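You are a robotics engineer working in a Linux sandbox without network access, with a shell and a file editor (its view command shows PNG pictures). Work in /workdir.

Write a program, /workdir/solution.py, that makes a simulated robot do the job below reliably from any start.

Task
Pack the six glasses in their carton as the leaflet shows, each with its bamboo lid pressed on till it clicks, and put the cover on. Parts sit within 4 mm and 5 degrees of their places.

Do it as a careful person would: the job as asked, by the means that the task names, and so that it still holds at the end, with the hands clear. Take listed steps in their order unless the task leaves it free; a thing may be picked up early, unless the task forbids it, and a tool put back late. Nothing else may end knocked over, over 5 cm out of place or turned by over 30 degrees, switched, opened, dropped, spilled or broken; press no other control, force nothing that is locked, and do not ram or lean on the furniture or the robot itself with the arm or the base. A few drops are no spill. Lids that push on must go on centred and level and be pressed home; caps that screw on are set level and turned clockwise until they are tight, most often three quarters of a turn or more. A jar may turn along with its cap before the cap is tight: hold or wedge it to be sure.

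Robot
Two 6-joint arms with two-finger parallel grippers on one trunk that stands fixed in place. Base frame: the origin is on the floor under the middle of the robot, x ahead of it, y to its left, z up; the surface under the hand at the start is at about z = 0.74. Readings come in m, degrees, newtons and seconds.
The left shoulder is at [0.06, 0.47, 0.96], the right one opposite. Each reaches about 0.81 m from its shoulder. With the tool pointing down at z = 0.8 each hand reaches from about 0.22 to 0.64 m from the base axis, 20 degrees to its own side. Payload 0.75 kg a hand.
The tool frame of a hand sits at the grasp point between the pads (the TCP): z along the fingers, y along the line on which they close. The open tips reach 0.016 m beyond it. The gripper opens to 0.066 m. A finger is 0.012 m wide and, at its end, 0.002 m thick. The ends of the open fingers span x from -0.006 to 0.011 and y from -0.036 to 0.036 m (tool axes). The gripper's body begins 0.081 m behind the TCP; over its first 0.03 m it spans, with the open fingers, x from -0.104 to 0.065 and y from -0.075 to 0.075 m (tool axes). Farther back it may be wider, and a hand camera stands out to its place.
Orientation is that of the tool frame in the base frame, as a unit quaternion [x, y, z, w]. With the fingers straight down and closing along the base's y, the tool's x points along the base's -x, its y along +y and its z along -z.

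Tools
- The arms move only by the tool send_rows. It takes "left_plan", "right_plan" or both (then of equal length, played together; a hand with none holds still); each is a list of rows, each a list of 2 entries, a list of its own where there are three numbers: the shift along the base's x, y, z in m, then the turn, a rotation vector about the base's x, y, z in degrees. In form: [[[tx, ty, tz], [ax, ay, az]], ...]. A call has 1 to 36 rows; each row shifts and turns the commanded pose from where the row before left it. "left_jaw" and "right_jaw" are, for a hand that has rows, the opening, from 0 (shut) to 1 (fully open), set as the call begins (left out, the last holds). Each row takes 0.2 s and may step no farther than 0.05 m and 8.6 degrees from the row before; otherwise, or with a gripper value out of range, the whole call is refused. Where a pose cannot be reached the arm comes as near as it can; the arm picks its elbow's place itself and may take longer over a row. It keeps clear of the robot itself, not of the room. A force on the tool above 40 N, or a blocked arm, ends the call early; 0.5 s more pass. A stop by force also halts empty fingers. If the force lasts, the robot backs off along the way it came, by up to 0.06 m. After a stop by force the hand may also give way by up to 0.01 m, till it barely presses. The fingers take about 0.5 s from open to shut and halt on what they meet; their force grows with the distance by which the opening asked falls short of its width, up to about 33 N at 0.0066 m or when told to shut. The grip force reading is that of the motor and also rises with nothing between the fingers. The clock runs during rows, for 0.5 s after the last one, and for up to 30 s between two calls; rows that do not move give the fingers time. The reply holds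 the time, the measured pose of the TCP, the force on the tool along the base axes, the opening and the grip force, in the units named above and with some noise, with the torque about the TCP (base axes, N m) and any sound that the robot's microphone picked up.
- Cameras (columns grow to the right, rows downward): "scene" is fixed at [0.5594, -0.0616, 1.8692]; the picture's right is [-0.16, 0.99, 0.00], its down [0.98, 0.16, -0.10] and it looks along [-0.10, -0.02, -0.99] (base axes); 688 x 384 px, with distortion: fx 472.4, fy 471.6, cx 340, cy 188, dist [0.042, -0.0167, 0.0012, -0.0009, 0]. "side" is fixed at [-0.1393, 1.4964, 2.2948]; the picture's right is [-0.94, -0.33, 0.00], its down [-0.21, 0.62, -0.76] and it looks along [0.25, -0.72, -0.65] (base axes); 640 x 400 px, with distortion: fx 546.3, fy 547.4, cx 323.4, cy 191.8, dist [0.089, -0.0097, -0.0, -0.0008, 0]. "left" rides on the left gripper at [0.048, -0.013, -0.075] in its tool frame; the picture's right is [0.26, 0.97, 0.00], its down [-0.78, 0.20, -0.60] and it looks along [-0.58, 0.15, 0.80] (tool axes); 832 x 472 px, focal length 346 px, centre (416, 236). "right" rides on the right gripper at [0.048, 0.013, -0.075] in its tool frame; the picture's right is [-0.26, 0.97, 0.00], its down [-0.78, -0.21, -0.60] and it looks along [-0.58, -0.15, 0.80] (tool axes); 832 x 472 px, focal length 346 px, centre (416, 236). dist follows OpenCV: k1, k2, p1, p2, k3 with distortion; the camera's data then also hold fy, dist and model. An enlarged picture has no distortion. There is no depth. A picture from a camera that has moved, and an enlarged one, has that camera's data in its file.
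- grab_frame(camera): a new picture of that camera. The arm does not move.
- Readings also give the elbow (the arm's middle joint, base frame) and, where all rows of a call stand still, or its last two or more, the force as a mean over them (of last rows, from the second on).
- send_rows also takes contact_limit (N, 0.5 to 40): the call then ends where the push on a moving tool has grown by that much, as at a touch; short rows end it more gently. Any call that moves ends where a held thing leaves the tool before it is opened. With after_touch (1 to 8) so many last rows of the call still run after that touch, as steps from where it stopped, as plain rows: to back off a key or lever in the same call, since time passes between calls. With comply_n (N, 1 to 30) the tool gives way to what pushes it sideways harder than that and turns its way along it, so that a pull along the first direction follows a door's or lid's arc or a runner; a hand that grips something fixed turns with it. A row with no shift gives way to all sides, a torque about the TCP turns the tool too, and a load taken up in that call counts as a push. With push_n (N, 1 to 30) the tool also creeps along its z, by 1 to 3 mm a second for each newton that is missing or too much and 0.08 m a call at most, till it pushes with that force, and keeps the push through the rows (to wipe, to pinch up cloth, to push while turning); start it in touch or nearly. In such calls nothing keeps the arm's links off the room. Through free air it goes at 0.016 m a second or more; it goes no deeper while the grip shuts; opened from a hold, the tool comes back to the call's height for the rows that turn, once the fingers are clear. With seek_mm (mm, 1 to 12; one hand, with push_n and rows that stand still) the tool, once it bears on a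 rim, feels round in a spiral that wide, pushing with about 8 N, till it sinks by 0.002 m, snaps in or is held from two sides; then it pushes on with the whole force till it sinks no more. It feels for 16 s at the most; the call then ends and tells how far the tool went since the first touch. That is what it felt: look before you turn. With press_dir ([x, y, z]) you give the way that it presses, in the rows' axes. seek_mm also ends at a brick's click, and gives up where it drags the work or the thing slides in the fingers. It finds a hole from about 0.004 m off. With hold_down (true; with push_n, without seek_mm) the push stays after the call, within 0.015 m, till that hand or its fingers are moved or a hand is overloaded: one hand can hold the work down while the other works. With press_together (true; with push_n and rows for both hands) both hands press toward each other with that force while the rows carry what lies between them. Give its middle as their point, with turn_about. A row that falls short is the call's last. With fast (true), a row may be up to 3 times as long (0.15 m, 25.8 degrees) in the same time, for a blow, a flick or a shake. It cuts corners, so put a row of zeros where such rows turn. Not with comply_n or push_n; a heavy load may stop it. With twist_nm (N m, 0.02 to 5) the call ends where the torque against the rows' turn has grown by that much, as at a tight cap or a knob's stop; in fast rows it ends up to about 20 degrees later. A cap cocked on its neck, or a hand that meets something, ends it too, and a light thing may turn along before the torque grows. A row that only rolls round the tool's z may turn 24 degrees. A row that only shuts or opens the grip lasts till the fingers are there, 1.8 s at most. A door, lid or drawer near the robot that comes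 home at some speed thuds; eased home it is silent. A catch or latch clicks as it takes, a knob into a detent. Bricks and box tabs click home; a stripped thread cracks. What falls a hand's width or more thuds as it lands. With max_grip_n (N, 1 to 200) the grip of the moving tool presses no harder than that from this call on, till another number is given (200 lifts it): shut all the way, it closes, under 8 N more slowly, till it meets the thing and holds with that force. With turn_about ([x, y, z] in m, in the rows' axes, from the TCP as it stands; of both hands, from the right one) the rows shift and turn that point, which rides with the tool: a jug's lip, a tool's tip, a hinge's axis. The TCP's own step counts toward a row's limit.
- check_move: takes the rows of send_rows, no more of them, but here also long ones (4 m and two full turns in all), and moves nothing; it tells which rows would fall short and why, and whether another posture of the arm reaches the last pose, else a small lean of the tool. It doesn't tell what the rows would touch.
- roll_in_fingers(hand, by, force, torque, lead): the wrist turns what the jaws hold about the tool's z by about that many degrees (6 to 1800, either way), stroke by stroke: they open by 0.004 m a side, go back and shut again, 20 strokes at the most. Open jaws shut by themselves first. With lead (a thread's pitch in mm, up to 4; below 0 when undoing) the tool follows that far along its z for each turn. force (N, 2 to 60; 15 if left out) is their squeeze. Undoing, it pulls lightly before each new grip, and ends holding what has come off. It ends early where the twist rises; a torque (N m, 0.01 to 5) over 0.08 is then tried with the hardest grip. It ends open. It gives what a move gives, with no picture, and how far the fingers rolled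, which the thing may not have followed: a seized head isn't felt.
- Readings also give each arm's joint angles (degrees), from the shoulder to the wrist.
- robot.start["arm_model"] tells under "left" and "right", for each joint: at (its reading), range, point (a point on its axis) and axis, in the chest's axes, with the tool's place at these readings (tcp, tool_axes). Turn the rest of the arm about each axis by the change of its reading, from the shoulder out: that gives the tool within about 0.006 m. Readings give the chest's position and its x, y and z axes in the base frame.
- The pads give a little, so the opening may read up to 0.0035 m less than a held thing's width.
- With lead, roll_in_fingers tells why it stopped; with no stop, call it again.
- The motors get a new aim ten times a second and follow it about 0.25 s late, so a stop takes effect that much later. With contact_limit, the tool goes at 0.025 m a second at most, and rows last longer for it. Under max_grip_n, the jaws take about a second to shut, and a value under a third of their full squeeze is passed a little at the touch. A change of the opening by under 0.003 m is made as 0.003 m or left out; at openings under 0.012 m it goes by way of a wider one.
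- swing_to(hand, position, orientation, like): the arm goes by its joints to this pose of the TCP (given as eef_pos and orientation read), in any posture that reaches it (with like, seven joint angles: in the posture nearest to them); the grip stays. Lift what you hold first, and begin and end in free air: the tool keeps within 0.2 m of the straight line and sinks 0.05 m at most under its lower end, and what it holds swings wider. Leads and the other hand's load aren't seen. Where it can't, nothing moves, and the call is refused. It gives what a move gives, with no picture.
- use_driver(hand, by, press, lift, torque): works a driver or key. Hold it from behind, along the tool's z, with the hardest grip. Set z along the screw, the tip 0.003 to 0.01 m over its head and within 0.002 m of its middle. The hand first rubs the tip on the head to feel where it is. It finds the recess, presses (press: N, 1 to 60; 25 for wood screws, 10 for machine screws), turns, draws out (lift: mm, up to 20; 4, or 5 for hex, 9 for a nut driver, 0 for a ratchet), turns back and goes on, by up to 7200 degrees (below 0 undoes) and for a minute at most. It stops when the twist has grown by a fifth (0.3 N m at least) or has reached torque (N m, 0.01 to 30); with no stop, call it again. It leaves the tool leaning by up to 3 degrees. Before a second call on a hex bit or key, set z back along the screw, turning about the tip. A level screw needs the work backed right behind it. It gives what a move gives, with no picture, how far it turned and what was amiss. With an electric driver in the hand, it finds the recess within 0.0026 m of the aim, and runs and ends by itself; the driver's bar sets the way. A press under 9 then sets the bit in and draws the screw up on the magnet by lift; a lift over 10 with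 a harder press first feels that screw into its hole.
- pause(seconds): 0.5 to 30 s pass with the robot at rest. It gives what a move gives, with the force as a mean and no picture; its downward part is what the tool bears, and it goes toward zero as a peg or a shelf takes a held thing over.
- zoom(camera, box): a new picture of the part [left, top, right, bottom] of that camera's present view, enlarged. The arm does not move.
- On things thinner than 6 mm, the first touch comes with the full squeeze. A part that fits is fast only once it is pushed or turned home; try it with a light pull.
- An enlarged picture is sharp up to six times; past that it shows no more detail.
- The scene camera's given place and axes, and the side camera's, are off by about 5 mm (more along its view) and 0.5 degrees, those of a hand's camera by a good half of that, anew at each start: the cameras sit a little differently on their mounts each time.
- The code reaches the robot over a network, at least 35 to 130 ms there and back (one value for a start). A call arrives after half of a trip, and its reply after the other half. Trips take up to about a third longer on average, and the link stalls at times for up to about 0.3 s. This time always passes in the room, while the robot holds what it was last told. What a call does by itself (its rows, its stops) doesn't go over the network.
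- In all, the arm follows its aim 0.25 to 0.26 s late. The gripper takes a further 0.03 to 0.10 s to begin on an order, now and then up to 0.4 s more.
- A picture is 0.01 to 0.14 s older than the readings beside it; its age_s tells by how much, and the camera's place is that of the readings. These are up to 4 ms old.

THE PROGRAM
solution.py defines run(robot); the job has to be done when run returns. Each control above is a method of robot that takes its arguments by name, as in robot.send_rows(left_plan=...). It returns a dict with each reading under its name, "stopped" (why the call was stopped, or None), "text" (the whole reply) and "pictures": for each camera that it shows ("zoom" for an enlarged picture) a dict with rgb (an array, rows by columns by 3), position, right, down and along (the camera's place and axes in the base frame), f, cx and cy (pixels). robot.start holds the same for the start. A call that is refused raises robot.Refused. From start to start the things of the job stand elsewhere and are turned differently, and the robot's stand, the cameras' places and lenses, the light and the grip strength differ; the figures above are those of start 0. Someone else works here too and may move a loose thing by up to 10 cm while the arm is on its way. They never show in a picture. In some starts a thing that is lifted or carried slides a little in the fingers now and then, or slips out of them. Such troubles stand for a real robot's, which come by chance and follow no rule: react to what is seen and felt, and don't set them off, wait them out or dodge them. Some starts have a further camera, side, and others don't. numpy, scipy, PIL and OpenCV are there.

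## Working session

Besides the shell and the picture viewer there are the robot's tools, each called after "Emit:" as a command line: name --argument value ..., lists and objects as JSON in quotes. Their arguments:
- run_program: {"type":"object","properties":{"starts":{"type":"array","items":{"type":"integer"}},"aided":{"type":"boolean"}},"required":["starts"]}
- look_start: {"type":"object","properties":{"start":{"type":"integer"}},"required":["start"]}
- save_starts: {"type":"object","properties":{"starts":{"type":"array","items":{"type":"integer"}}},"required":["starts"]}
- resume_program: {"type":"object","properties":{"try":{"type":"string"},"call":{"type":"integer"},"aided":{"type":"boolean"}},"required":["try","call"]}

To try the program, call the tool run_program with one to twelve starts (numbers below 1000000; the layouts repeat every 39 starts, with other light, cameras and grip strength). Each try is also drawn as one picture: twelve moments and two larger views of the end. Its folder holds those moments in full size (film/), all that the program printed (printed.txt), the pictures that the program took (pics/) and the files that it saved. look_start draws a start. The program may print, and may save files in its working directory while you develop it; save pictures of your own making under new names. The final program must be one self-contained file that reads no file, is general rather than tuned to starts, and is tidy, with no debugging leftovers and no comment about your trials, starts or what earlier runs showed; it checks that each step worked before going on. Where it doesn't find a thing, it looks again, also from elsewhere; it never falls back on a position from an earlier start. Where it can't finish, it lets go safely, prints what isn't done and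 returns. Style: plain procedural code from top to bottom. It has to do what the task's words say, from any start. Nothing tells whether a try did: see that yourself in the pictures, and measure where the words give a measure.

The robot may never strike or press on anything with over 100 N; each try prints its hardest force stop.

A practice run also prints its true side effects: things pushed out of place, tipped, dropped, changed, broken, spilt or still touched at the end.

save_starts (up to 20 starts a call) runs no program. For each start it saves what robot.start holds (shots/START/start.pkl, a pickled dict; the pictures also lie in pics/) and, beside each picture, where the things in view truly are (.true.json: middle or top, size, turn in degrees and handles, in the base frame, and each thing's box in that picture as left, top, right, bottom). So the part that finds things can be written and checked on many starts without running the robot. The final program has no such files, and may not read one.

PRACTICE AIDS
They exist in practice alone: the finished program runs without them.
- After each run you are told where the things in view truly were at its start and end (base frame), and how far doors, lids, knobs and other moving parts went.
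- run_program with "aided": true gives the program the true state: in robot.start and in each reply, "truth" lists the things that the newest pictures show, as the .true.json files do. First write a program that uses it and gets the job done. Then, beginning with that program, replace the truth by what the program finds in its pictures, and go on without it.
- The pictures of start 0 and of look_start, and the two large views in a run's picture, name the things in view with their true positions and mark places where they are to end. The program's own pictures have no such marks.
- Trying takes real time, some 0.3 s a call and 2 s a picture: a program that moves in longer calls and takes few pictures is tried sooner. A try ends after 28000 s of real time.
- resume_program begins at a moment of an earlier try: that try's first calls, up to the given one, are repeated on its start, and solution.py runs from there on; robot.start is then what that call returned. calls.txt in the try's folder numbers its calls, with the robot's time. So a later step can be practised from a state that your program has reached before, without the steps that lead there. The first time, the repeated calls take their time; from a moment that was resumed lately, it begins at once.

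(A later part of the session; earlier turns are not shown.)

```bash
cd /workdir && cat src/d_vision.py src/e_search.py
```

```text
# ---------------------------------------------------------------- fitting a model to a picture

def project(picture, camera, points):
    local = apply(inverse(camera), points)
    depth = np.maximum(local[:, 2:], 0.005)
    return local[:, :2] / depth * picture["f"] + [picture["cx"] - 0.5, picture["cy"] - 0.5]


def rays_through(picture, camera, pixels):
    rays = np.c_[(pixels - [picture["cx"] - 0.5, picture["cy"] - 0.5]) / picture["f"], np.ones(len(pixels))]
    return rays @ camera[:3, :3].T / np.linalg.norm(rays, axis=1, keepdims=True)


def sample(picture, pixels):
    """Log colours at pixels; their differences do not depend on exposure or colour cast."""
    if "log" not in picture:
        picture["log"] = np.log(cv2.GaussianBlur(picture["rgb"].astype(np.float32), (0, 0), 0.6) + 12)
    pixels = np.clip(pixels, -10, 10000).astype(np.float32)
    return cv2.remap(picture["log"], pixels[..., 0], pixels[..., 1], cv2.INTER_LINEAR, borderMode=cv2.BORDER_REPLICATE)


@lru_cache(maxsize=64)
def arm_shape(hand, joints):
    _, pivots, axes = chain(hand, joints)
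    links = []
    for a, b, across, half in ((pivots[1], pivots[2], axes[1], 0.045), (pivots[2], pivots[3], axes[2], 0.035)):
        over = np.cross(across, b - a) / np.linalg.norm(b - a)
        links.append(solid([(end + half * (i * across + j * over)) / MM
                            for end in (a, b) for i in (1, -1) for j in (1, -1)], BLACK, False))
    return shape_of(links)


def bodies(ignore=()):
    """Pose and solid of every part of every known thing and of the arms."""
    result = []
    for name, thing in THINGS.items():
        if thing["shape"] and thing["known"] and name not in ignore:
            frame = place(name)
            result += [(frame, s) for s in thing["shape"]["solids"]]
            if name in SIDE:
                result += [(np.eye(4), s) for s in arm_shape(name, tuple(true_joints(name).round()))["solids"]]
    return result


def cast(eye, rays, ignore):
    """Distance to the first body on each ray, and the log colour expected there in light from above."""
    depth, opaque = np.full((2, len(rays)), 9.0)
    colour = np.tile(np.array(FLOOR_GREY, float), (len(rays), 1))
    for frame, body in bodies(ignore):
        toward = apply(frame, body["centre"]) - eye
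        cone = toward @ toward - body["radius"] ** 2
        near = np.flatnonzero(rays @ toward > (np.sqrt(cone) if cone > 0 else -9))
        if len(near) == 0:
            continue
        normals = body["planes"][:, :3] @ frame[:3, :3].T
        slope = rays[near] @ normals.T + 1e-12
        reach = (normals @ (frame[:3, 3] - eye) - body["planes"][:, 3]) / slope
        entries = np.where(slope < 0, reach, -9)
        entry = entries.max(1)
        hit = (entry > 0) & (entry < np.where(slope > 0, reach, 9).min(1)) & (entry < opaque[near])
        depth[near[hit]] = np.minimum(depth[near[hit]], entry[hit])
        if body["colour"] is not None:
            opaque[near[hit]] = entry[hit]
            light = 0.45 + 0.55 * np.maximum(normals[entries[hit].argmax(1), 2], 0)
            colour[near[hit]] = np.outer(light, body["colour"])
    return depth, np.log(colour + 12)


def expected_edges(name, picture):
    """The edge samples of a thing that should show in a picture.

    Each has a point, a pixel, a normal (a pixel long, or more where pixels are finer than the model),
    the colour step across it (zero where that is uncertain) and, on a glass's rim, the rim's half width.
    """
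    frame, camera = place(name) @ offset(STATE["jitter"]), place(picture["camera"])
    eye, is_glass = camera[:3, 3], THINGS[name]["kind"] == "glass"
    edges = THINGS[name]["shape"]["edges"]
    view = apply(inverse(frame), eye) - edges[:, :3]
    front_a, front_b = (view * edges[:, 6:9]).sum(1) > 0, (view * edges[:, 9:]).sum(1) > 0
    crease = (edges[:, 6:9] * edges[:, 9:]).sum(1) < 0.9
    printed = np.zeros(len(edges), bool)
    if name == "straw box":
        printed = (edges[:, 1] * view[:, 1] > 0) & (np.abs(view[:, 1]) < 0.2 * np.linalg.norm(view, axis=1))
    edges = edges[np.where(crease, front_a | front_b, front_a != front_b) & ~printed]
    pixels = project(picture, camera, apply(frame, edges[:, :3]))
    edges = edges[((pixels > 3) & (pixels < np.array(picture["rgb"].shape[1::-1]) - 4)).all(1)]
    edges = edges[::len(edges) // 700 + 1]
    points = apply(frame, edges[:, :3])
    pixels = project(picture, camera, points)
    along = project(picture, camera, points + 1e-5 * edges[:, 3:6] @ frame[:3, :3].T) - pixels
    normals = along[:, ::-1] * [-1, 1] / (np.linalg.norm(along, axis=1, keepdims=True) + 1e-12)
    outward = pixels - project(picture, camera, apply(frame, edges[:, :3] * [0, 0, 1]))
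    normals[(normals * outward).sum(1) < 0] *= -1
    probes = np.vstack([pixels, pixels + 1.5 * normals, pixels - 1.5 * normals])
    depth, colour = cast(eye, rays_through(picture, camera, probes), [name] * is_glass)
    depth, colour = depth.reshape(3, -1), colour.reshape(3, -1, 3)
    distance = np.linalg.norm(points - eye, axis=1)
    steps = colour[1] - colour[2]
    steps[is_glass | (np.linalg.norm(steps, axis=1) < 0.4)] = 0
    per_mm = picture["f"] * MM / ((points - eye) @ camera[:3, 2])
    unit = np.maximum(1, per_mm * (0.5 if is_glass else 0.3))
    rim = 1.15 * per_mm / unit * (is_glass & (edges[:, 2] > 105 * MM))
    shows = (depth[0] > distance - 0.7 * MM) & (depth.min(0) > distance - 15 * MM)
    return dict(points=points[shows], pixels=pixels[shows], normals=(normals * unit[:, None])[shows],
                steps=steps[shows], rim=rim[shows], sure=((rim > 0) | steps.any(1))[shows])


def seen_edges(picture, edges, reach):
    """Offsets along the normals, and weights, of the best matches in the picture for each edge sample."""
    offsets = np.arange(-reach - 1, reach + 2)
    normals, steps, rim = edges["normals"][:, None], edges["steps"], edges["rim"][:, None]

    def profile(shift):
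        lines = edges["pixels"][:, None] + (offsets + shift)[..., None] * normals
        return sum(sample(picture, lines + k * normals[..., ::-1] * [1, -1]) for k in (-1.3, 0, 1.3)) / 3

    after, before = profile(rim + 1), profile(-rim - 1)
    shade = 0.65 * (steps.std(1, keepdims=True) > 0.2)      # where the hue changes, brightness counts for less
    steps = steps - shade * steps.mean(1, keepdims=True)
    found = after - before - shade[:, None] * (after - before).mean(2, keepdims=True)
    size, change = np.linalg.norm(steps, axis=1)[:, None] + 1e-9, np.linalg.norm(found, axis=2) + 1e-9
    signal = np.where(size > 0.1, np.einsum("ijk,ik->ij", found, steps) / size, change)
    weight = np.where(size > 0.1, np.minimum((signal - 0.06) / (0.15 * size), (signal / change - 0.3) / 0.4),
                      np.minimum((signal - 0.08) / 0.25, 0.5))
    if rim.any():
        ridge = np.mean([np.minimum(np.linalg.norm(inner - after, axis=2), np.linalg.norm(inner - before, axis=2))
                         for inner in (profile(k * rim) for k in (-0.55, 0, 0.55))], axis=0) - 0.3 * change
        outermost = change - np.maximum(*[np.linalg.norm(profile(rim + k) - after, axis=2) for k in (2.5, 4.5)])
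        signal = np.where(rim > 0, ridge, change)
        weight = np.where(rim > 0, (ridge - 0.06) / 0.15, np.minimum(outermost / 0.15, 0.8))
    left, centre, right = signal[:, :-2], signal[:, 1:-1], signal[:, 2:]
    weight = np.clip(weight[:, 1:-1], 0, 1) * ((centre >= left) & (centre > right))
    where = offsets[1:-1] + 0.5 * (left - right) / np.minimum(left - 2 * centre + right, -1e-6)
    best = np.argsort(-weight * (1 + centre), axis=1)[:, :min(2 + reach // 4, 8)]
    return np.take_along_axis(where, best, 1), np.take_along_axis(weight, best, 1)


def align(slopes, where, weight, centre, cov, blur, tries, worth):
    """The small motion that best lays the edges on their matches, annealed from many starting guesses."""
    firmness, size = np.linalg.inv(cov), len(centre)
    share = min(1.0, worth / len(slopes))
    guesses = np.zeros((tries, size))
    guesses[1:] = centre + 1.3 * STATE["random"].standard_normal((tries - 1, size)) @ np.linalg.cholesky(cov).T
    products = (slopes[:, :, None] * slopes[:, None]).reshape(len(slopes), -1)
    while True:
        for _ in range(2):
            near = weight * np.exp(-0.5 * ((where - (guesses @ slopes.T)[:, :, None]) / blur) ** 2)
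            total = near.sum(2)
            trust = share / blur ** 2 / (total + 0.15)
            information = ((trust * total) @ products).reshape(-1, size, size)
            pull = (trust * (near * where).sum(2)) @ slopes + firmness @ centre
            guesses = np.linalg.solve(information + firmness, pull[..., None])[..., 0]
        surprise = np.einsum("ij,jk,ik->i", guesses - centre, firmness, guesses - centre)
        order = np.argsort(surprise / 2 - share * np.log(total + 0.15).sum(1))
        if blur <= 0.6:
            return guesses[order[0]], information[order[0]], surprise[order[0]]
        guesses = guesses[order[:len(order) // 2 + 1]]
        blur = max(0.6, 0.65 * blur)


def sensitivity(name, picture, edges):
    """How the filter's errors move a thing against a camera, and how that motion shifts the edge samples."""
    camera, points, normals = place(picture["camera"]), edges["points"], edges["normals"]
    pivot = points.mean(0)
    relative = twists(name, pivot) - twists(picture["camera"], pivot)
    relative[:, STATE["jitter"]] = frame_twists(place(name), pivot)
    shifts = np.array([((project(picture, camera, points + 1e-6 * axis) - edges["pixels"]) * normals).sum(1)
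                       for axis in np.eye(3)]).T / (1e-6 * (normals ** 2).sum(1, keepdims=True))
    return relative, np.c_[shifts, np.cross(points - pivot, shifts)]


def fit(name, pictures, least=0.55, near=False):
    """Fits a thing to pictures of one moment and, if the share least of its edges match, corrects the filter.

    Returns that share, or None where too little of the thing is in view. With near, the edges are
    only sought close to where they are expected.
    """
    forget(STATE["jitter"], spread(0.15, 0.1))
    prior, cov = STATE["mean"].copy(), STATE["cov"]
    for stage in (1 if near else 0, 1, 2):
        views = [(picture, expected_edges(name, picture)) for picture in pictures]
        views = [(picture, edges) for picture, edges in views if edges["sure"].sum() >= 16]
        if not views:
            STATE["mean"] = prior
            return None
        relative, slopes = zip(*[sensitivity(name, *view) for view in views])
        relative, slopes = np.vstack(relative), block_diag(*slopes)
        relative_cov = relative @ cov @ relative.T
        doubt_px = np.sqrt(np.percentile(((slopes @ relative_cov) * slopes).sum(1), 90))
        reach = int(min(3.5 * doubt_px + 4, (70, 8, 4)[stage]))
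        where, weight = map(np.vstack, zip(*[seen_edges(*view, reach) for view in views]))
        centre = relative @ (prior - STATE["mean"])
        tries = int(np.clip(8 * doubt_px, 1, 120)) if stage == 0 else 1
        blur = np.clip(doubt_px / 2, 1.2, (6, 2, 1.2)[stage])
        some = slice(None, None, 1 + (len(slopes) * tries) // 20000)
        worth = 1 if THINGS[name]["kind"] in SCENERY else 60 * len(views)
        motion, information, surprise = align(slopes[some], where[some], weight[some], centre, relative_cov,
                                              blur, tries, worth)
        gain = cov @ relative.T @ np.linalg.inv(relative_cov)
        STATE["mean"] = prior + gain @ (motion - centre)
    matches = (weight * (np.abs(where - (slopes @ motion)[:, None]) < 1.2)).max(1)
    sure = np.concatenate([edges["sure"] for _, edges in views])
    share, STATE["evidence"] = matches[sure].mean(), (matches.sum(), len(matches))
    if THINGS[name]["kind"] == "glass" and (~sure).sum() >= 20:       # from the side, its outline shows best
        share = max(share, 0.5 * share + 0.6 * matches[~sure].mean())
    STATE["last fit"] = (sure.sum(), len(sure), share, matches.mean(), surprise, doubt_px)  # DEV
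    if surprise > 40:
        share, STATE["evidence"] = 0.0, (0, len(matches))
    if share < least:
        STATE["mean"] = prior
        return share
    remaining = np.linalg.inv(np.linalg.inv(relative_cov) + information)
    STATE["cov"] = cov - gain @ (relative_cov - remaining) @ gain.T
    STATE["cov"] = (STATE["cov"] + STATE["cov"].T) / 2
    STATE["mean"][STATE["jitter"]] = 0
    return share


def follow(name, pictures, least=0.55):
    """Like fit, but takes the thing as shifted where that explains the pictures clearly better."""
    before = saved_filter()
    share = fit(name, pictures, least)
    for shift, enough in ((4, 0.88), (14, 0.6)):
        if share is None or share > enough:
            break
        best, evidence = saved_filter(), STATE["evidence"]
        restore_filter(before)
        doubt(name, shift)
        shifted = fit(name, pictures, max(least, share + 0.05)) or 0
        matched, count = STATE["evidence"]
        if shifted >= max(least, share + 0.05) and matched > evidence[0] * count / evidence[1] + 0.04 * count + 6:
            trace("   shifted", name, shift, "%.2f > %.2f" % (shifted, share), np.round([*evidence, matched, count]))  # DEV
            share = shifted
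        else:
            restore_filter(best)
            STATE["evidence"] = evidence
    return share


# ---------------------------------------------------------------- taking pictures and searching them

def zoomed(camera, box):
    picture = call("zoom", camera=camera, box=[int(round(b)) for b in box])["pictures"]["zoom"]
    return dict(picture, camera=camera + " camera")


def grabbed(hand):
    picture = dict(call("grab_frame", camera=hand)["pictures"][hand], camera=hand + " camera")
    note("picture", picture)  # DEV
    return picture


def wide_picture(camera, low, high):
    """A sharp picture of the table between the corners low and high, pieced together from enlargements."""
    lens, frame = STATE["lens"][camera], place(camera + " camera")
    size = np.array(lens["rgb"].shape[1::-1])
    corners = np.array([(x, y, z) for x in (low[0], high[0]) for y in (low[1], high[1]) for z in (TABLE_Z, 0.86)])
    outline = cv2.convexHull(project(lens, frame, corners).astype(np.float32))[:, 0]
    first, last = np.clip(outline.min(0), 0, size), np.clip(outline.max(0), 0, size)
    scale = np.clip(np.linalg.norm(corners.mean(0) - frame[:3, 3]) / lens["f"] / (0.9 * MM), 1.5, 6)
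    piece = size / scale
    last = np.minimum(np.maximum(last, first + piece), size)
    first = np.minimum(first, last - piece)
    result = dict(camera=camera + " camera", f=scale * lens["f"],
                  cx=scale * (lens["cx"] - first[0]), cy=scale * (lens["cy"] - first[1]))
    canvas = np.zeros((*(scale * (last - first))[::-1].astype(int), 3), np.uint8)
    lefts, tops = (np.linspace(a, b - p, int(np.ceil((b - a - p) / (0.92 * p) - 1e-6)) + 1)
                   for a, b, p in zip(first, last, piece))
    for corner in [np.array([left, top]) for top in tops for left in lefts]:
        box = (corner + piece * np.array([(0, 0), (1, 0), (1, 1), (0, 1)])).astype(np.float32)
        if cv2.intersectConvexConvex(outline, box)[0] > 0:
            part = zoomed(camera, [*corner, *(corner + piece)])
            k = result["f"] / part["f"]
            warp = np.array([[k, 0, result["cx"] - 0.5 - k * (part["cx"] - 0.5)],
                             [0, k, result["cy"] - 0.5 - k * (part["cy"] - 0.5)]])
            layer = cv2.warpAffine(part["rgb"], warp, canvas.shape[1::-1], np.zeros_like(canvas), cv2.INTER_CUBIC,
                                   cv2.BORDER_TRANSPARENT)
            new = layer.any(2)
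            shared = new & canvas.any(2)
            exposure = (canvas[shared].sum(0) + 1000) / (layer[shared].sum(0) + 1000)
            canvas[new] = np.clip(exposure * layer[new], 1, 255)
    result["rgb"] = canvas
    note("picture", result)  # DEV
    return result


def top_outline(kind):
    """Points on a kind's outline at the height of its top face, and the way in which its tint falls off there."""
    edges = KINDS[kind]["shape"]["edges"]
    edges = edges[(np.abs(edges[:, 2] - KINDS[kind]["top"] * MM) < 1e-4) & (np.abs(edges[:, 5]) < 0.01)]
    points, outward = edges[:, :2], edges[:, 6:8] + edges[:, 9:11]
    outward = outward / np.linalg.norm(outward, axis=1, keepdims=True)
    if kind == "glass":
        return np.vstack([points + 1.2 * MM * outward, points - 1.2 * MM * outward]), np.vstack([-outward, outward])
    return points, outward


def from_above(picture, first, size, height):
    """The log colours on a level plane from the corner first on, a pixel to the millimetre; zero out of view."""
    xs, ys = np.meshgrid(first[0] + MM * np.arange(size[0]), first[1] + MM * np.arange(size[1]))
    plane = np.c_[xs.ravel(), ys.ravel(), np.full(xs.size, height)]
    pixels = project(picture, place(picture["camera"]), plane).reshape(*xs.shape, 2)
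    return sample(picture, pixels) * ((pixels >= 0) & (pixels < picture["rgb"].shape[1::-1])).all(2, keepdims=True)


def likely_poses(kind, picture, low, high):
    """The upright poses between the corners low and high where the top outline matches best, with their scores."""
    about = KINDS[kind]
    points, outward = top_outline(kind)
    margin = int(np.linalg.norm(points, axis=1).max() / MM) + 4
    coarse = 2 if about["period"] else 1
    first = np.array(low) - margin * MM
    size = (np.subtract(high, low) / MM + 2 * margin).astype(int) // coarse * coarse
    support = TABLE_Z if kind == "carton" else TRAY_Z
    tint = from_above(picture, first, size, support + about["top"] * MM) @ np.float32(about["tint"])
    slope = np.dstack(np.gradient(cv2.GaussianBlur(tint, (0, 0), 0.7))[::-1])
    slope /= np.linalg.norm(slope, axis=2, keepdims=True) + 0.03
    slope = cv2.resize(slope, None, fx=1 / coarse, fy=1 / coarse, interpolation=cv2.INTER_AREA)
    half = margin // coarse
    best, best_angle = -1, 0
    for angle in np.arange(0, max(about["period"], 1), 2.0):
        spin = about_z(angle)[:2, :2].T
        columns, rows = np.round(points @ spin / (coarse * MM) + half).astype(int).T
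        template = np.zeros((2 * half + 1, 2 * half + 1, 2), np.float32)
        np.add.at(template, (rows, columns), -outward @ spin / len(points))
        score = cv2.matchTemplate(slope, template, cv2.TM_CCORR)
        best_angle, best = np.where(score > best, angle, best_angle), np.maximum(score, best)
    peaks = np.argwhere((best == cv2.dilate(best, np.ones((11, 11)))) & (best > 0.35))
    peaks = peaks[np.argsort(-best[tuple(peaks.T)])[:150]]
    return [(best[row, column], pose(about_z(best_angle[row, column]),
                                     [*(first + (np.array([column, row]) + half + 0.5) * coarse * MM - MM / 2), 0]))
            for row, column in peaks]


def patches(mask):
    return cv2.findContours(mask, cv2.RETR_EXTERNAL, cv2.CHAIN_APPROX_SIMPLE)[0]


def tray_poses(picture, low, high):
    """Poses of trays that just take in a large blue patch."""
    first = np.array(low) - 0.05
    colours = from_above(picture, first, (np.subtract(high, low) / MM + 100).astype(int), TABLE_Z + 0.012)
    blue = (cv2.GaussianBlur(colours, (0, 0), 1.5) @ np.float32([-0.5, -0.5, 1]) > 0.3).astype(np.uint8)
    blue = cv2.morphologyEx(cv2.morphologyEx(blue, cv2.MORPH_OPEN, np.ones((4, 4))), cv2.MORPH_CLOSE, np.ones((31, 31)))
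    result = []
    for patch in patches(blue):
        middle, sides, angle = cv2.minAreaRect(patch)
        misfit = np.abs(np.sort(sides) - (310, 350)).max()
        if misfit < 40:
            trace("tray patch", np.round(sides))  # DEV
            frame = pose(about_z(angle + 90 * (sides[0] < sides[1])), [*(first + np.array(middle) * MM), 0])
            result.append((1 - misfit / 100, frame))
    return result


def leaflet_poses(picture):
    """Poses of the leaflet with a corner of its foot at a corner of a large white patch."""
    rgb, camera = picture["rgb"], place(picture["camera"])
    table = np.median(rgb[rgb[:, :, 1] > 1.15 * rgb[:, :, 0]], axis=0)
    white = ((rgb[:, :, 0] > 1.4 * table[0]) & (rgb[:, :, 2] > 1.25 * table[2])).astype(np.uint8)
    result = []
    for patch in sorted(patches(white), key=cv2.contourArea)[-2:]:
        rays = rays_through(picture, camera, cv2.approxPolyDP(cv2.convexHull(patch), 5, True)[:, 0])
        corners = camera[:3, 3] + rays * (TABLE_Z - camera[2, 3]) / rays[:, 2:]
        for a, b in zip(np.roll(corners, -1, 0), corners):
            if 0.15 < np.linalg.norm(b - a) < 0.46:
                result += [(0.8, pose(about_z(heading(b - a)), corner) @ pose(position=(x, 0.074, 0)))
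                           for corner, x in ((a, 0.21), (b, -0.21))]
    return result


def footprint(name, frame=None):
    """The outline of a thing on the table, in millimetres."""
    corners = apply(place(name) if frame is None else frame, THINGS[name]["shape"]["corners"])
    return cv2.convexHull((corners[:, :2] / MM).astype(np.float32))


def depth_in(outline, point):
    """How far a point lies inside an outline; negative outside."""
    return cv2.pointPolygonTest(outline, (point[0] / MM, point[1] / MM), True) * MM


def standing(name, frame):
    """The frame set upright on the tray or the table under it."""
    on_tray = THINGS[name]["kind"] != "tray" and any(
        THINGS[tray]["known"] and depth_in(footprint(tray), frame[:2, 3]) > 0 for tray in names_of("tray"))
    return pose(about_z(heading(frame[:3, 0])), [*frame[:2, 3], TRAY_Z if on_tray else TABLE_Z])


def loose_things(kinds):
    """The things of these kinds that are known to stand on the table or a tray."""
    return [name for kind in kinds for name in names_of(kind) if THINGS[name]["known"] and not THINGS[name]["parent"]]


def vacant(name, frame):
    """Whether nothing else stands where a thing would at this pose."""
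    outline = footprint(name, frame)
    rivals = loose_things(kind for kind in KINDS if (kind == "tray") == (THINGS[name]["kind"] == "tray"))
    return all(cv2.intersectConvexConvex(outline, footprint(other))[0] < 0.2 * cv2.contourArea(outline)
               for other in rivals)


def try_at(name, frame, picture):
    """Takes a thing as found if it fits the picture at this pose. Returns how well it does."""
    kind = THINGS[name]["kind"]
    reset(name, standing(name, frame), None, 30)
    least = 0.25 if kind in SCENERY else 0.5
    share = fit(name, [picture], least, near=kind != "leaflet") or 0
    THINGS[name]["known"] = share >= least
    return share


def search(picture, low, high):
    """Looks between the corners low and high for the things whose place is not known."""
    for kind in KINDS:
        missing = [name for name in names_of(kind) if not THINGS[name]["known"]]
        if not missing:
            continue
        candidates = (leaflet_poses(picture) if kind == "leaflet" else tray_poses(picture, low, high) if kind == "tray"
                      else likely_poses(kind, picture, low, high))
        ranked, before = [], saved_filter()
        for score, frame in [candidate for candidate in candidates if vacant(missing[0], candidate[1])][:16]:
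            if len(ranked) < len(missing) + 3 or ranked[len(missing) - 1][0] < score + 1:
                ranked.append((score + try_at(missing[0], frame, picture), frame))
                ranked.sort(key=lambda entry: -entry[0])
                THINGS[missing[0]]["known"] = False
                restore_filter(before)
        trace(kind, *["%.2f" % r[0] for r in ranked[:len(missing) + 2]])  # DEV
        enough = 1.1 if kind in (*SCENERY, "glass") else 1.2 if kind == "carton" else 1.4
        for merit, frame in ranked:
            if missing and merit > enough and vacant(missing[0], frame):
                try_at(missing[0], frame, picture)
                missing = [name for name in missing if not THINGS[name]["known"]]
```

```bash
cd /workdir && cat src/f_motion.py src/g_plan.py
```

```text
# ---------------------------------------------------------------- moving the arms

def call(control, **arguments):
    """Uses one of the robot's controls, and notes what was heard and where the arms have got to."""
    try:
        reply = getattr(STATE["robot"], control)(**arguments)
    except STATE["robot"].Refused as refusal:
        STATE["command"] = dict.fromkeys(SIDE)
        raise Mishap(str(refusal))
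    STATE["clicks"] += any(sound in str(reply.get("heard")) for sound in ("snap", "click"))
    if control in ("send_rows", "swing_to"):
        take_readings(reply)
        note("call", control, arguments, reply)  # DEV
    return reply


def start_servo():
    """Per joint: how far the command has to lead for the arm's weight, and by how much more to beat friction."""
    STATE.update(command=dict.fromkeys(SIDE), clicks=0, failures=0)
    STATE["lead"] = {hand: np.array([[0, -1.1, -0.3, 0, 0, 0], [0.12, 0.85, 0.28, 0.13, 0.18, 0.2]]).T for hand in SIDE}
    STATE["lead cov"] = {hand: np.tile(np.diag([0.3, 0.08]) ** 2, (6, 1, 1)) for hand in SIDE}


def read_joints_for(hand, tool):
    """What the joints will read when the tool truly is at this pose."""
    return (joints_for(hand, tool @ inverse(offset(THINGS[hand]["slot"])))
            - np.degrees(STATE["mean"][STATE["joint slot"][hand]]))


def anchor(hand):
    """Rows count from the last commanded pose, so this sets that pose to where the arm is."""
    tool = pulled_in(hand, chain(hand, STATE["joints"][hand] + STATE["lead"][hand][:, 0])[0])
    call("swing_to", hand=hand, position=tool[:3, 3].tolist(), like=np.insert(joints_for(hand, tool), 2, 0).tolist(),
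         orientation=Rotation.from_matrix(tool[:3, :3]).as_quat().tolist())
    STATE["command"][hand] = tool


def play(hand, commands):
    """Commands one set of joint angles after the other."""
    if STATE["command"][hand] is None:
        anchor(hand)
    rows, last = [], STATE["command"][hand]
    for joints in commands:
        goal = chain(hand, joints)[0]
        distance, angle = apart(last, goal)
        count = int(max(distance / 0.048, angle / 8.4)) + 1
        rows += count * [[((goal[:3, 3] - last[:3, 3]) / count).tolist(),
                          (np.degrees(turn_vector(goal[:3, :3] @ last[:3, :3].T)) / count).tolist()]]
        last = goal
    STATE["command"][hand] = last
    for first in range(0, len(rows), 36):
        stopped = call("send_rows", **{hand + "_plan": rows[first:first + 36]})["stopped"]
        if stopped:
            STATE["command"] = dict.fromkeys(SIDE)
            trace("STOPPED", hand, stopped)  # DEV
            raise Mishap(stopped)


def learn_lead(hand, direction, shortfall):
    scatter = (0.07, 0.13, 0.25, 0.11, 0.22, 0.13)
    for joint in np.flatnonzero(np.abs(direction) > 0.9):
        cov, row = STATE["lead cov"][hand][joint], np.array([1, direction[joint]])
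        gain = cov @ row / (row @ cov @ row + scatter[joint] ** 2)
        STATE["lead"][hand][joint] += gain * np.clip(shortfall[joint], -1, 1)
        cov += np.diag([0.02, 0.01]) ** 2 - np.outer(gain, row @ cov)
    STATE["lead"][hand][:, 1] = np.maximum(STATE["lead"][hand][:, 1], 0.03)


def resistance(hand):
    """The upward force on a hand, as the motors feel it."""
    return STATE["reply"][hand + "_contact_force"][2]


def move(hand, poses, push=0.0, point=None):
    """Goes through the poses, leading each joint by its friction, and ends with the joints at rest.

    Where nothing holds the hand up, what is left of the way corrects the leads.
    With push, the command runs on by as much as it takes to press straight down at the point with that force.
    """
    path = np.array([STATE["joints"][hand]] + [read_joints_for(hand, tool) for tool in poses])
    if push:
        _, pivots, axes = chain(hand, true_joints(hand))
        torque = np.cross(axes, point - pivots) @ [0, 0, -push]
        path = np.vstack([path, path[-1] + np.outer(eased(2 + int(push / 4)), torque / STIFFNESS)])
    directions = np.tanh(np.diff(path, axis=0) / 0.025)
    weight, friction = STATE["lead"][hand].T
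    commands = list(path[1:] + weight + friction * directions)
    commands = [path[0] + weight + friction * directions[0]] * (len(poses) > 1) + commands
    STATE["lead cov"][hand][:, 0, 0] += (np.array([0.1, 1, 0.6, 0.2, 0.3, 0.1]) * apart(place(hand), poses[-1])[0]) ** 2
    play(hand, commands + [commands[-1]] * 2 + [path[-1] + weight])
    note("move", hand, path[0], path[-1], directions[-1], STATE["lead"][hand].copy(), STATE["joints"][hand], push,  # DEV
         held_by(hand), STATE["reply"][hand + "_contact_force"])  # DEV
    if apart(place(hand), poses[-1])[0] > 0.03 or apart(place(hand), poses[-1])[1] > 10:
        STATE["command"][hand] = None
        raise Mishap(f"the {hand} hand has not got to where it was sent")
    if not push and resistance(hand) < 1.8:
        learn_lead(hand, directions[-1], path[-1] - STATE["joints"][hand])


def eased(count):
    steps = np.arange(1, count + 1) / count
    return 0.5 * steps + 0.25 * (1 - np.cos(np.pi * steps))


def line(start, goal, step=0.012):
    """Poses on the straight way from start to goal, about a step apart."""
    distance, angle = apart(start, goal)
    spin = turn_vector(goal[:3, :3] @ start[:3, :3].T)
    return [pose(turn(share * spin) @ start[:3, :3], start[:3, 3] + share * (goal[:3, 3] - start[:3, 3]))
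            for share in eased(int(max(distance / step, angle / (250 * step))) + 1)]


def arc(hand, start, goal, step=0.028):
    """Poses from start to goal, swinging round the shoulder and turning the way that the wrist can."""
    ends = []
    for tool in (start, goal):
        arm, yaw = tool[:3, 3] - shoulder(hand), heading(tool[:3, 1]) - 90
        ends.append(np.r_[heading(arm), np.hypot(arm[0], arm[1]), arm[2], (yaw - heading(arm) + 180) % 360 - 180,
                          turn_vector(about_z(-yaw) @ tool[:3, :3] @ tool_pose((0, 0, 0))[:3, :3].T)])
    change = ends[1] - ends[0]
    length = max(apart(start, goal)[0] / step, (abs(change[0] + change[3]) + 57 * abs(change[5])) / (200 * step))
    return [pose(about_z(c[0] + c[3]) @ turn(c[4:]) @ tool_pose((0, 0, 0))[:3, :3],
                 shoulder(hand) + about_z(c[0]) @ [c[1], 0, c[2]])
            for c in ends[0] + np.outer(eased(int(length) + 1), change)]


def glide(hand, goal, step=0.008, **options):
    move(hand, line(place(hand), goal, step), **options)


def set_jaw(hand, opening, force=200):
    """Opens or shuts the fingers and returns the width at which they end."""
    if STATE["command"][hand] is None:
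        anchor(hand)
    jaw = float(np.clip(opening / 0.066, 0, 1))
    call("send_rows", **{hand + "_plan": [[[0, 0, 0], [0, 0, 0]]], hand + "_jaw": jaw}, max_grip_n=force)
    return STATE["reply"][hand + "_width"]


# ---------------------------------------------------------------- planning

JOINT_LOW = np.array([-170, -100, 22, -110, 12, -170])
JOINT_HIGH = np.array([170, 68, 170, 110, 122, 170])
LONGEST = 0.602                         # from shoulder to wrist, with the elbow still a little bent
BACK_OFF = 0.07                         # from this far back along the fingers a grip is approached
ALL_ROUND = range(-180, 180, 15)
LENGTHWISE = (0, 180)
FREE_STANDING = ("glass", "lid", "cover")

# grips (point in mm, headings of the tool, width in mm); squeeze in N; heights in mm at which the thing
# meets a rim on its way down into its place
HANDLING = {
    "carton": dict(grips=[((x, 63, 68), LENGTHWISE, 30) for x in (-45, 0, 35)] + [((0, -78.75, 48), LENGTHWISE, 7.5)]
                   + [((x, 14, 48), (90, 270), 7.5) for x in (-96.75, 96.75)], squeeze=12, rims=()),
    "long divider": dict(grips=[((0, 0, 64), LENGTHWISE, 3)], squeeze=25, rims=(74, 51)),
    "short divider": dict(grips=[((x, 0, 65), LENGTHWISE, 3) for x in (-24, 24)], squeeze=25, rims=(80, 26)),
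    "straw box": dict(grips=[((0, 0, 90), LENGTHWISE, 20)], squeeze=10, rims=(74,)),
    "brush tube": dict(grips=[((0, 0, 102), ALL_ROUND, 21)], squeeze=8, rims=(74,)),
    "glass": dict(grips=[((0, 0, 93), ALL_ROUND, 56)], squeeze=28, rims=(75, 69, 35)),
    "lid": dict(grips=[((0, 0, 12), ALL_ROUND, 55)], squeeze=16, rims=(9,)),
    "cover": dict(grips=[((0, 0, 93), LENGTHWISE, 16)], squeeze=25, rims=(70, 23)),
}


def ease(hand, tool):
    """Degrees left to the nearest joint limit or stretched posture; a step that has failed may go a bit farther."""
    joints = joints_for(hand, tool)
    return np.minimum(joints - JOINT_LOW, JOINT_HIGH - joints).min() + 1.2 * STATE["failures"]


def pulled_in(hand, tool):
    """The pose, drawn a little toward the shoulder where the arm would be too stretched."""
    wrist = tool[:3, 3] - HAND * tool[:3, 2] - shoulder(hand)
    stretch = np.linalg.norm(wrist)
    return pose(tool[:3, :3], tool[:3, 3] - np.clip(stretch - LONGEST, 0, 0.025) * wrist / stretch)


def backed(tool, distance=BACK_OFF):
    return tool @ pose(position=(0, 0, -distance))


def grip_pose(point, yaw, tilt):
    return tool_pose(point, yaw, tilt) @ pose(position=-PAD)


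def held_by(hand):
    return next((name for name, thing in THINGS.items() if thing["parent"] == hand and thing["kind"] in KINDS), None)


def local_pose(name):
    """The pose of a thing in the hand that holds it or the thing that it sits in."""
    return THINGS[name]["base"] @ offset(THINGS[name]["slot"])


def obstacles(ignore):
    """Bounding boxes and face planes, in the base frame, of all that could be in the way."""
    boxes, planes = [], []
    for frame, body in bodies(ignore):
        corners, normals = apply(frame, body["corners"]), body["planes"][:, :3] @ frame[:3, :3].T
        boxes.append([corners.min(0), corners.max(0)])
        planes.append(np.c_[normals, body["planes"][:, 3] - normals @ frame[:3, 3]])
    return np.array(boxes), planes


def clearance(points, scene, enough=0.03):
    """How far the points are from the obstacles, up to enough; negative inside one."""
    boxes, planes = scene
    close = ((boxes[:, 0] < points.max(0) + enough) & (boxes[:, 1] > points.min(0) - enough)).all(1)
    for index in np.flatnonzero(close):
        near = points[((points > boxes[index, 0] - enough) & (points < boxes[index, 1] + enough)).all(1)]
        if len(near):
            enough = min(enough, (near @ planes[index][:, :3].T + planes[index][:, 3]).max(1).min())
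    return enough


def lowest_way(hand, start, goal, points, scene, rise=0.0, drop=0.0):
    """Poses that go up by rise or more, across, and down to drop above the goal; None if there are none.

    The points ride with the tool and keep clear of the obstacles while it goes across.
    """
    for margin, step in ((0.02, 0.028), (0.008, 0.012)):
        for level in np.arange(min(start[2, 3] + rise, goal[2, 3] + drop), 1.2, 0.015):
            up, over = (pulled_in(hand, raised(end, gain)) if gain > 0 else end for end, gain in
                        ((start, max(rise, level - start[2, 3])), (goal, max(drop, level - goal[2, 3]))))
            across = arc(hand, up, over, step)
            across[:-1] = [pulled_in(hand, tool) for tool in across[:-1]]
            if (min(ease(hand, tool) for tool in [up] + across) > min(0, ease(hand, start)) - 4
                    and all(clearance(apply(tool, points), scene, margin) >= margin for tool in [up] + across)):
                return (line(start, up, 0.018) * int(up[2, 3] > start[2, 3] + 0.001) + across
                        + line(over, raised(goal, drop), 0.018) * int(over[2, 3] > goal[2, 3] + drop + 0.001))
    return None


def merit(hand, tool, opening, lift, scene):
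    """How well a hand reaches a pose and can rise from it by lift, and how much room it has there; good above zero."""
    slack = min(ease(hand, tool), ease(hand, backed(tool)), ease(hand, raised(tool, lift - 0.02)) + 2,
                ease(hand, pulled_in(hand, raised(tool, lift))) + 4) / 20
    if slack <= 0:
        return slack
    space = (clearance(apply(tool, gripper_shape(opening)["points"]), scene, 0.012) - MM) / 0.008
    return min(slack, space, 1) * (1 + 0.1 * min(slack, 2) + 0.1 * space)


def plan_move(name, targets, parent=None):
    """The best hand, grip and target for carrying a thing to one of the targets, or None.

    The targets are poses in the frame of parent, each with a bonus. After failures, other grips get their turn.
    """
    handling, frame = HANDLING[THINGS[name]["kind"]], place(name)
    drop = max(handling["rims"], default=0) * MM * bool(parent) + 0.025
    base = place(parent) if parent else np.eye(4)
    scene, itself = obstacles({name, *SIDE}), obstacles(set(THINGS) - {name})
    options, leaving = [], {}
    for hand, (point, yaws, width), tilt in product(SIDE, handling["grips"], range(0, 70, 10)):
        wide, narrow = min(width + 16, 66), min(width + 6, 66)
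        for grip in [grip_pose(np.array(point) * MM, yaw, tilt) for yaw in yaws]:
            taking = merit(hand, frame @ grip, wide, 0.04, scene)
            if taking <= 0 or clearance(apply(frame @ grip, gripper_shape(wide)["points"]), itself) < 0.003:
                continue
            whim = 0.2 * STATE["failures"] * STATE["random"].random()
            for target, bonus in targets:
                tool = base @ target @ grip
                key = (hand, narrow, *tool.round(5).flat)
                if key not in leaving:
                    leaving[key] = merit(hand, tool, narrow, drop, scene)
                if leaving[key] > 0:
                    score = min(taking, leaving[key]) + 0.2 * (taking + leaving[key]) - (tilt / 55) ** 2 + bonus
                    options.append((score + whim, dict(
                        hand=hand, grip=grip, tilt=tilt, width=width * MM, wide=wide * MM, narrow=narrow * MM,
                        parent=parent, target=target, drop=drop, aim=np.zeros(2))))
    for score, plan in sorted(options, key=lambda option: -option[0])[:12]:
        grip = plan["grip"]
        points = np.vstack([gripper_shape(plan["width"] / MM)["points"],
                            apply(inverse(grip), THINGS[name]["shape"]["points"])])
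        if lowest_way(plan["hand"], frame @ grip, base @ plan["target"] @ grip, points, scene, 0.035, drop):
            trace("plan", name, plan["hand"], "tilt", plan["tilt"], "score %.2f" % score,  # DEV
                  "yaw %.0f" % (heading((frame @ plan["grip"])[:3, 1]) - 90),  # DEV
                  "to %.0f" % (heading((base @ plan["target"] @ plan["grip"])[:3, 1]) - 90))  # DEV
            return plan
    return None


def alike(kind, target, bonus=0.0):
    """The poses in which a thing of this kind looks as it does at the target."""
    return [(target @ pose(about_z(angle)), bonus) for angle in np.arange(0, 360, KINDS[kind]["period"] or 15)]


def view_pose(hand, point, yaw, tilt, distance):
    """The tool pose in which the hand's camera sees the point at this distance between the open fingers."""
    seen = THINGS[hand + " camera"]["base"][:3, 3] + distance * np.array([-0.44, 0, 0.9])
    return tool_pose(point, yaw, tilt) @ pose(position=-seen * [1, 0, 1])


def best_view(hand, point, yaw, tilt, distance):
    """The free and reachable view of the point that is most like the one asked for."""
    scene = obstacles({hand})
    changes = [(a, b, c) for a in range(-4, 5) for b in range(-2, 4) for c in range(4)]
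    for a, b, c in sorted(changes, key=np.linalg.norm):
        tool = view_pose(hand, point, yaw + 15 * a, tilt + 10 * b, distance + 0.04 * c)
        if ease(hand, tool) > 5 and clearance(apply(tool, gripper_shape(66)["points"]), scene, 0.05) >= 0.05:
            return tool
    raise Mishap("no free place from which to look")


def packing_place():
    """Where both hands reach into the carton: between the trays at their near ends, the pockets to the right."""
    trays = sorted(names_of("tray"), key=lambda tray: place(tray)[1, 3])
    inner = []
    for tray, side in zip(trays, (1, -1)):
        corners = footprint(tray)[:, 0] * MM
        inner.append(corners[np.argmax(corners @ [-1, side])])
    ahead = np.mean([(heading(place(tray)[:3, 0]) + 45) % 90 - 45 for tray in trays])
    middle = pose(about_z(ahead + 180), [*np.mean(inner, 0), TABLE_Z]) @ pose(position=(-0.095, 0, 0))
    leeway = max(0, np.linalg.norm(inner[0] - inner[1]) / 2 - 0.105)
    return middle @ pose(position=(0, np.clip(middle[1, 3] - 0.01, -leeway, leeway), 0))


def grown(outline, name):
    """An outline, widened to where the middle of a thing would be as it touches it."""
    own = footprint(name, pose(place(name)[:3, :3]))[:, 0]
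    return cv2.convexHull((outline - own).reshape(-1, 2))


def free_spots(name):
    """The best few places for setting a thing aside within easy reach. Between the things there is table for sure."""
    frame = place(name)
    corners = cv2.approxPolyDP(footprint(name, pose(frame[:3, :3])), 3, True)[:, 0] * MM
    trays = [footprint(tray) for tray in names_of("tray")]
    others = [footprint(other) for other in loose_things(("leaflet", *HANDLING)) if other != name]
    area = cv2.convexHull(np.vstack(trays + others + [footprint(name)]))
    keep_off = [(grown(other, name), 0.008) for other in others + STATE["holders"]]
    keep_off.append((grown(footprint("carton", packing_place()), name), 0.03))
    grounds = [(tray, keep_off) for tray in trays] + [(area, keep_off + [(grown(tray, name), 0) for tray in trays])]
    spots = []
    for spot in np.mgrid[0.2:0.8:0.015, -0.7:0.7:0.015].reshape(2, -1).T:
        space = max(min(*(depth_in(ground, spot + corner) for corner in corners),
                        *(-depth_in(outline, spot) - extra for outline, extra in taken)) for ground, taken in grounds)
        stretch = np.linalg.norm(shoulder("left" if frame[1, 3] > 0 else "right")[:2] - spot)
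        way = np.linalg.norm(frame[:2, 3] - spot)
        if space > 0.012 and way > 0.025:
            spots.append((min(space, 0.035) - 0.02 * way - 0.15 * abs(stretch - 0.42), tuple(spot)))
    chosen = []
    for _, spot in sorted(spots, reverse=True):
        if len(chosen) < 10 and all(np.hypot(*np.subtract(spot, other)) > 0.03 for other in chosen):
            chosen.append(spot)
    return [standing(name, pose(frame[:3, :3], (*spot, 0))) for spot in chosen]


def in_the_way(name, targets, parent):
    """A loose neighbour without which there would be a grip for a thing, or None."""
    for other in loose_things(FREE_STANDING):
        if other != name and depth_in(grown(footprint(other), name), place(name)[:2, 3]) > -0.04:
            THINGS[other]["known"] = False
            plan = plan_move(name, targets, parent)
            THINGS[other]["known"] = True
            if plan:
                return other
    return None
```

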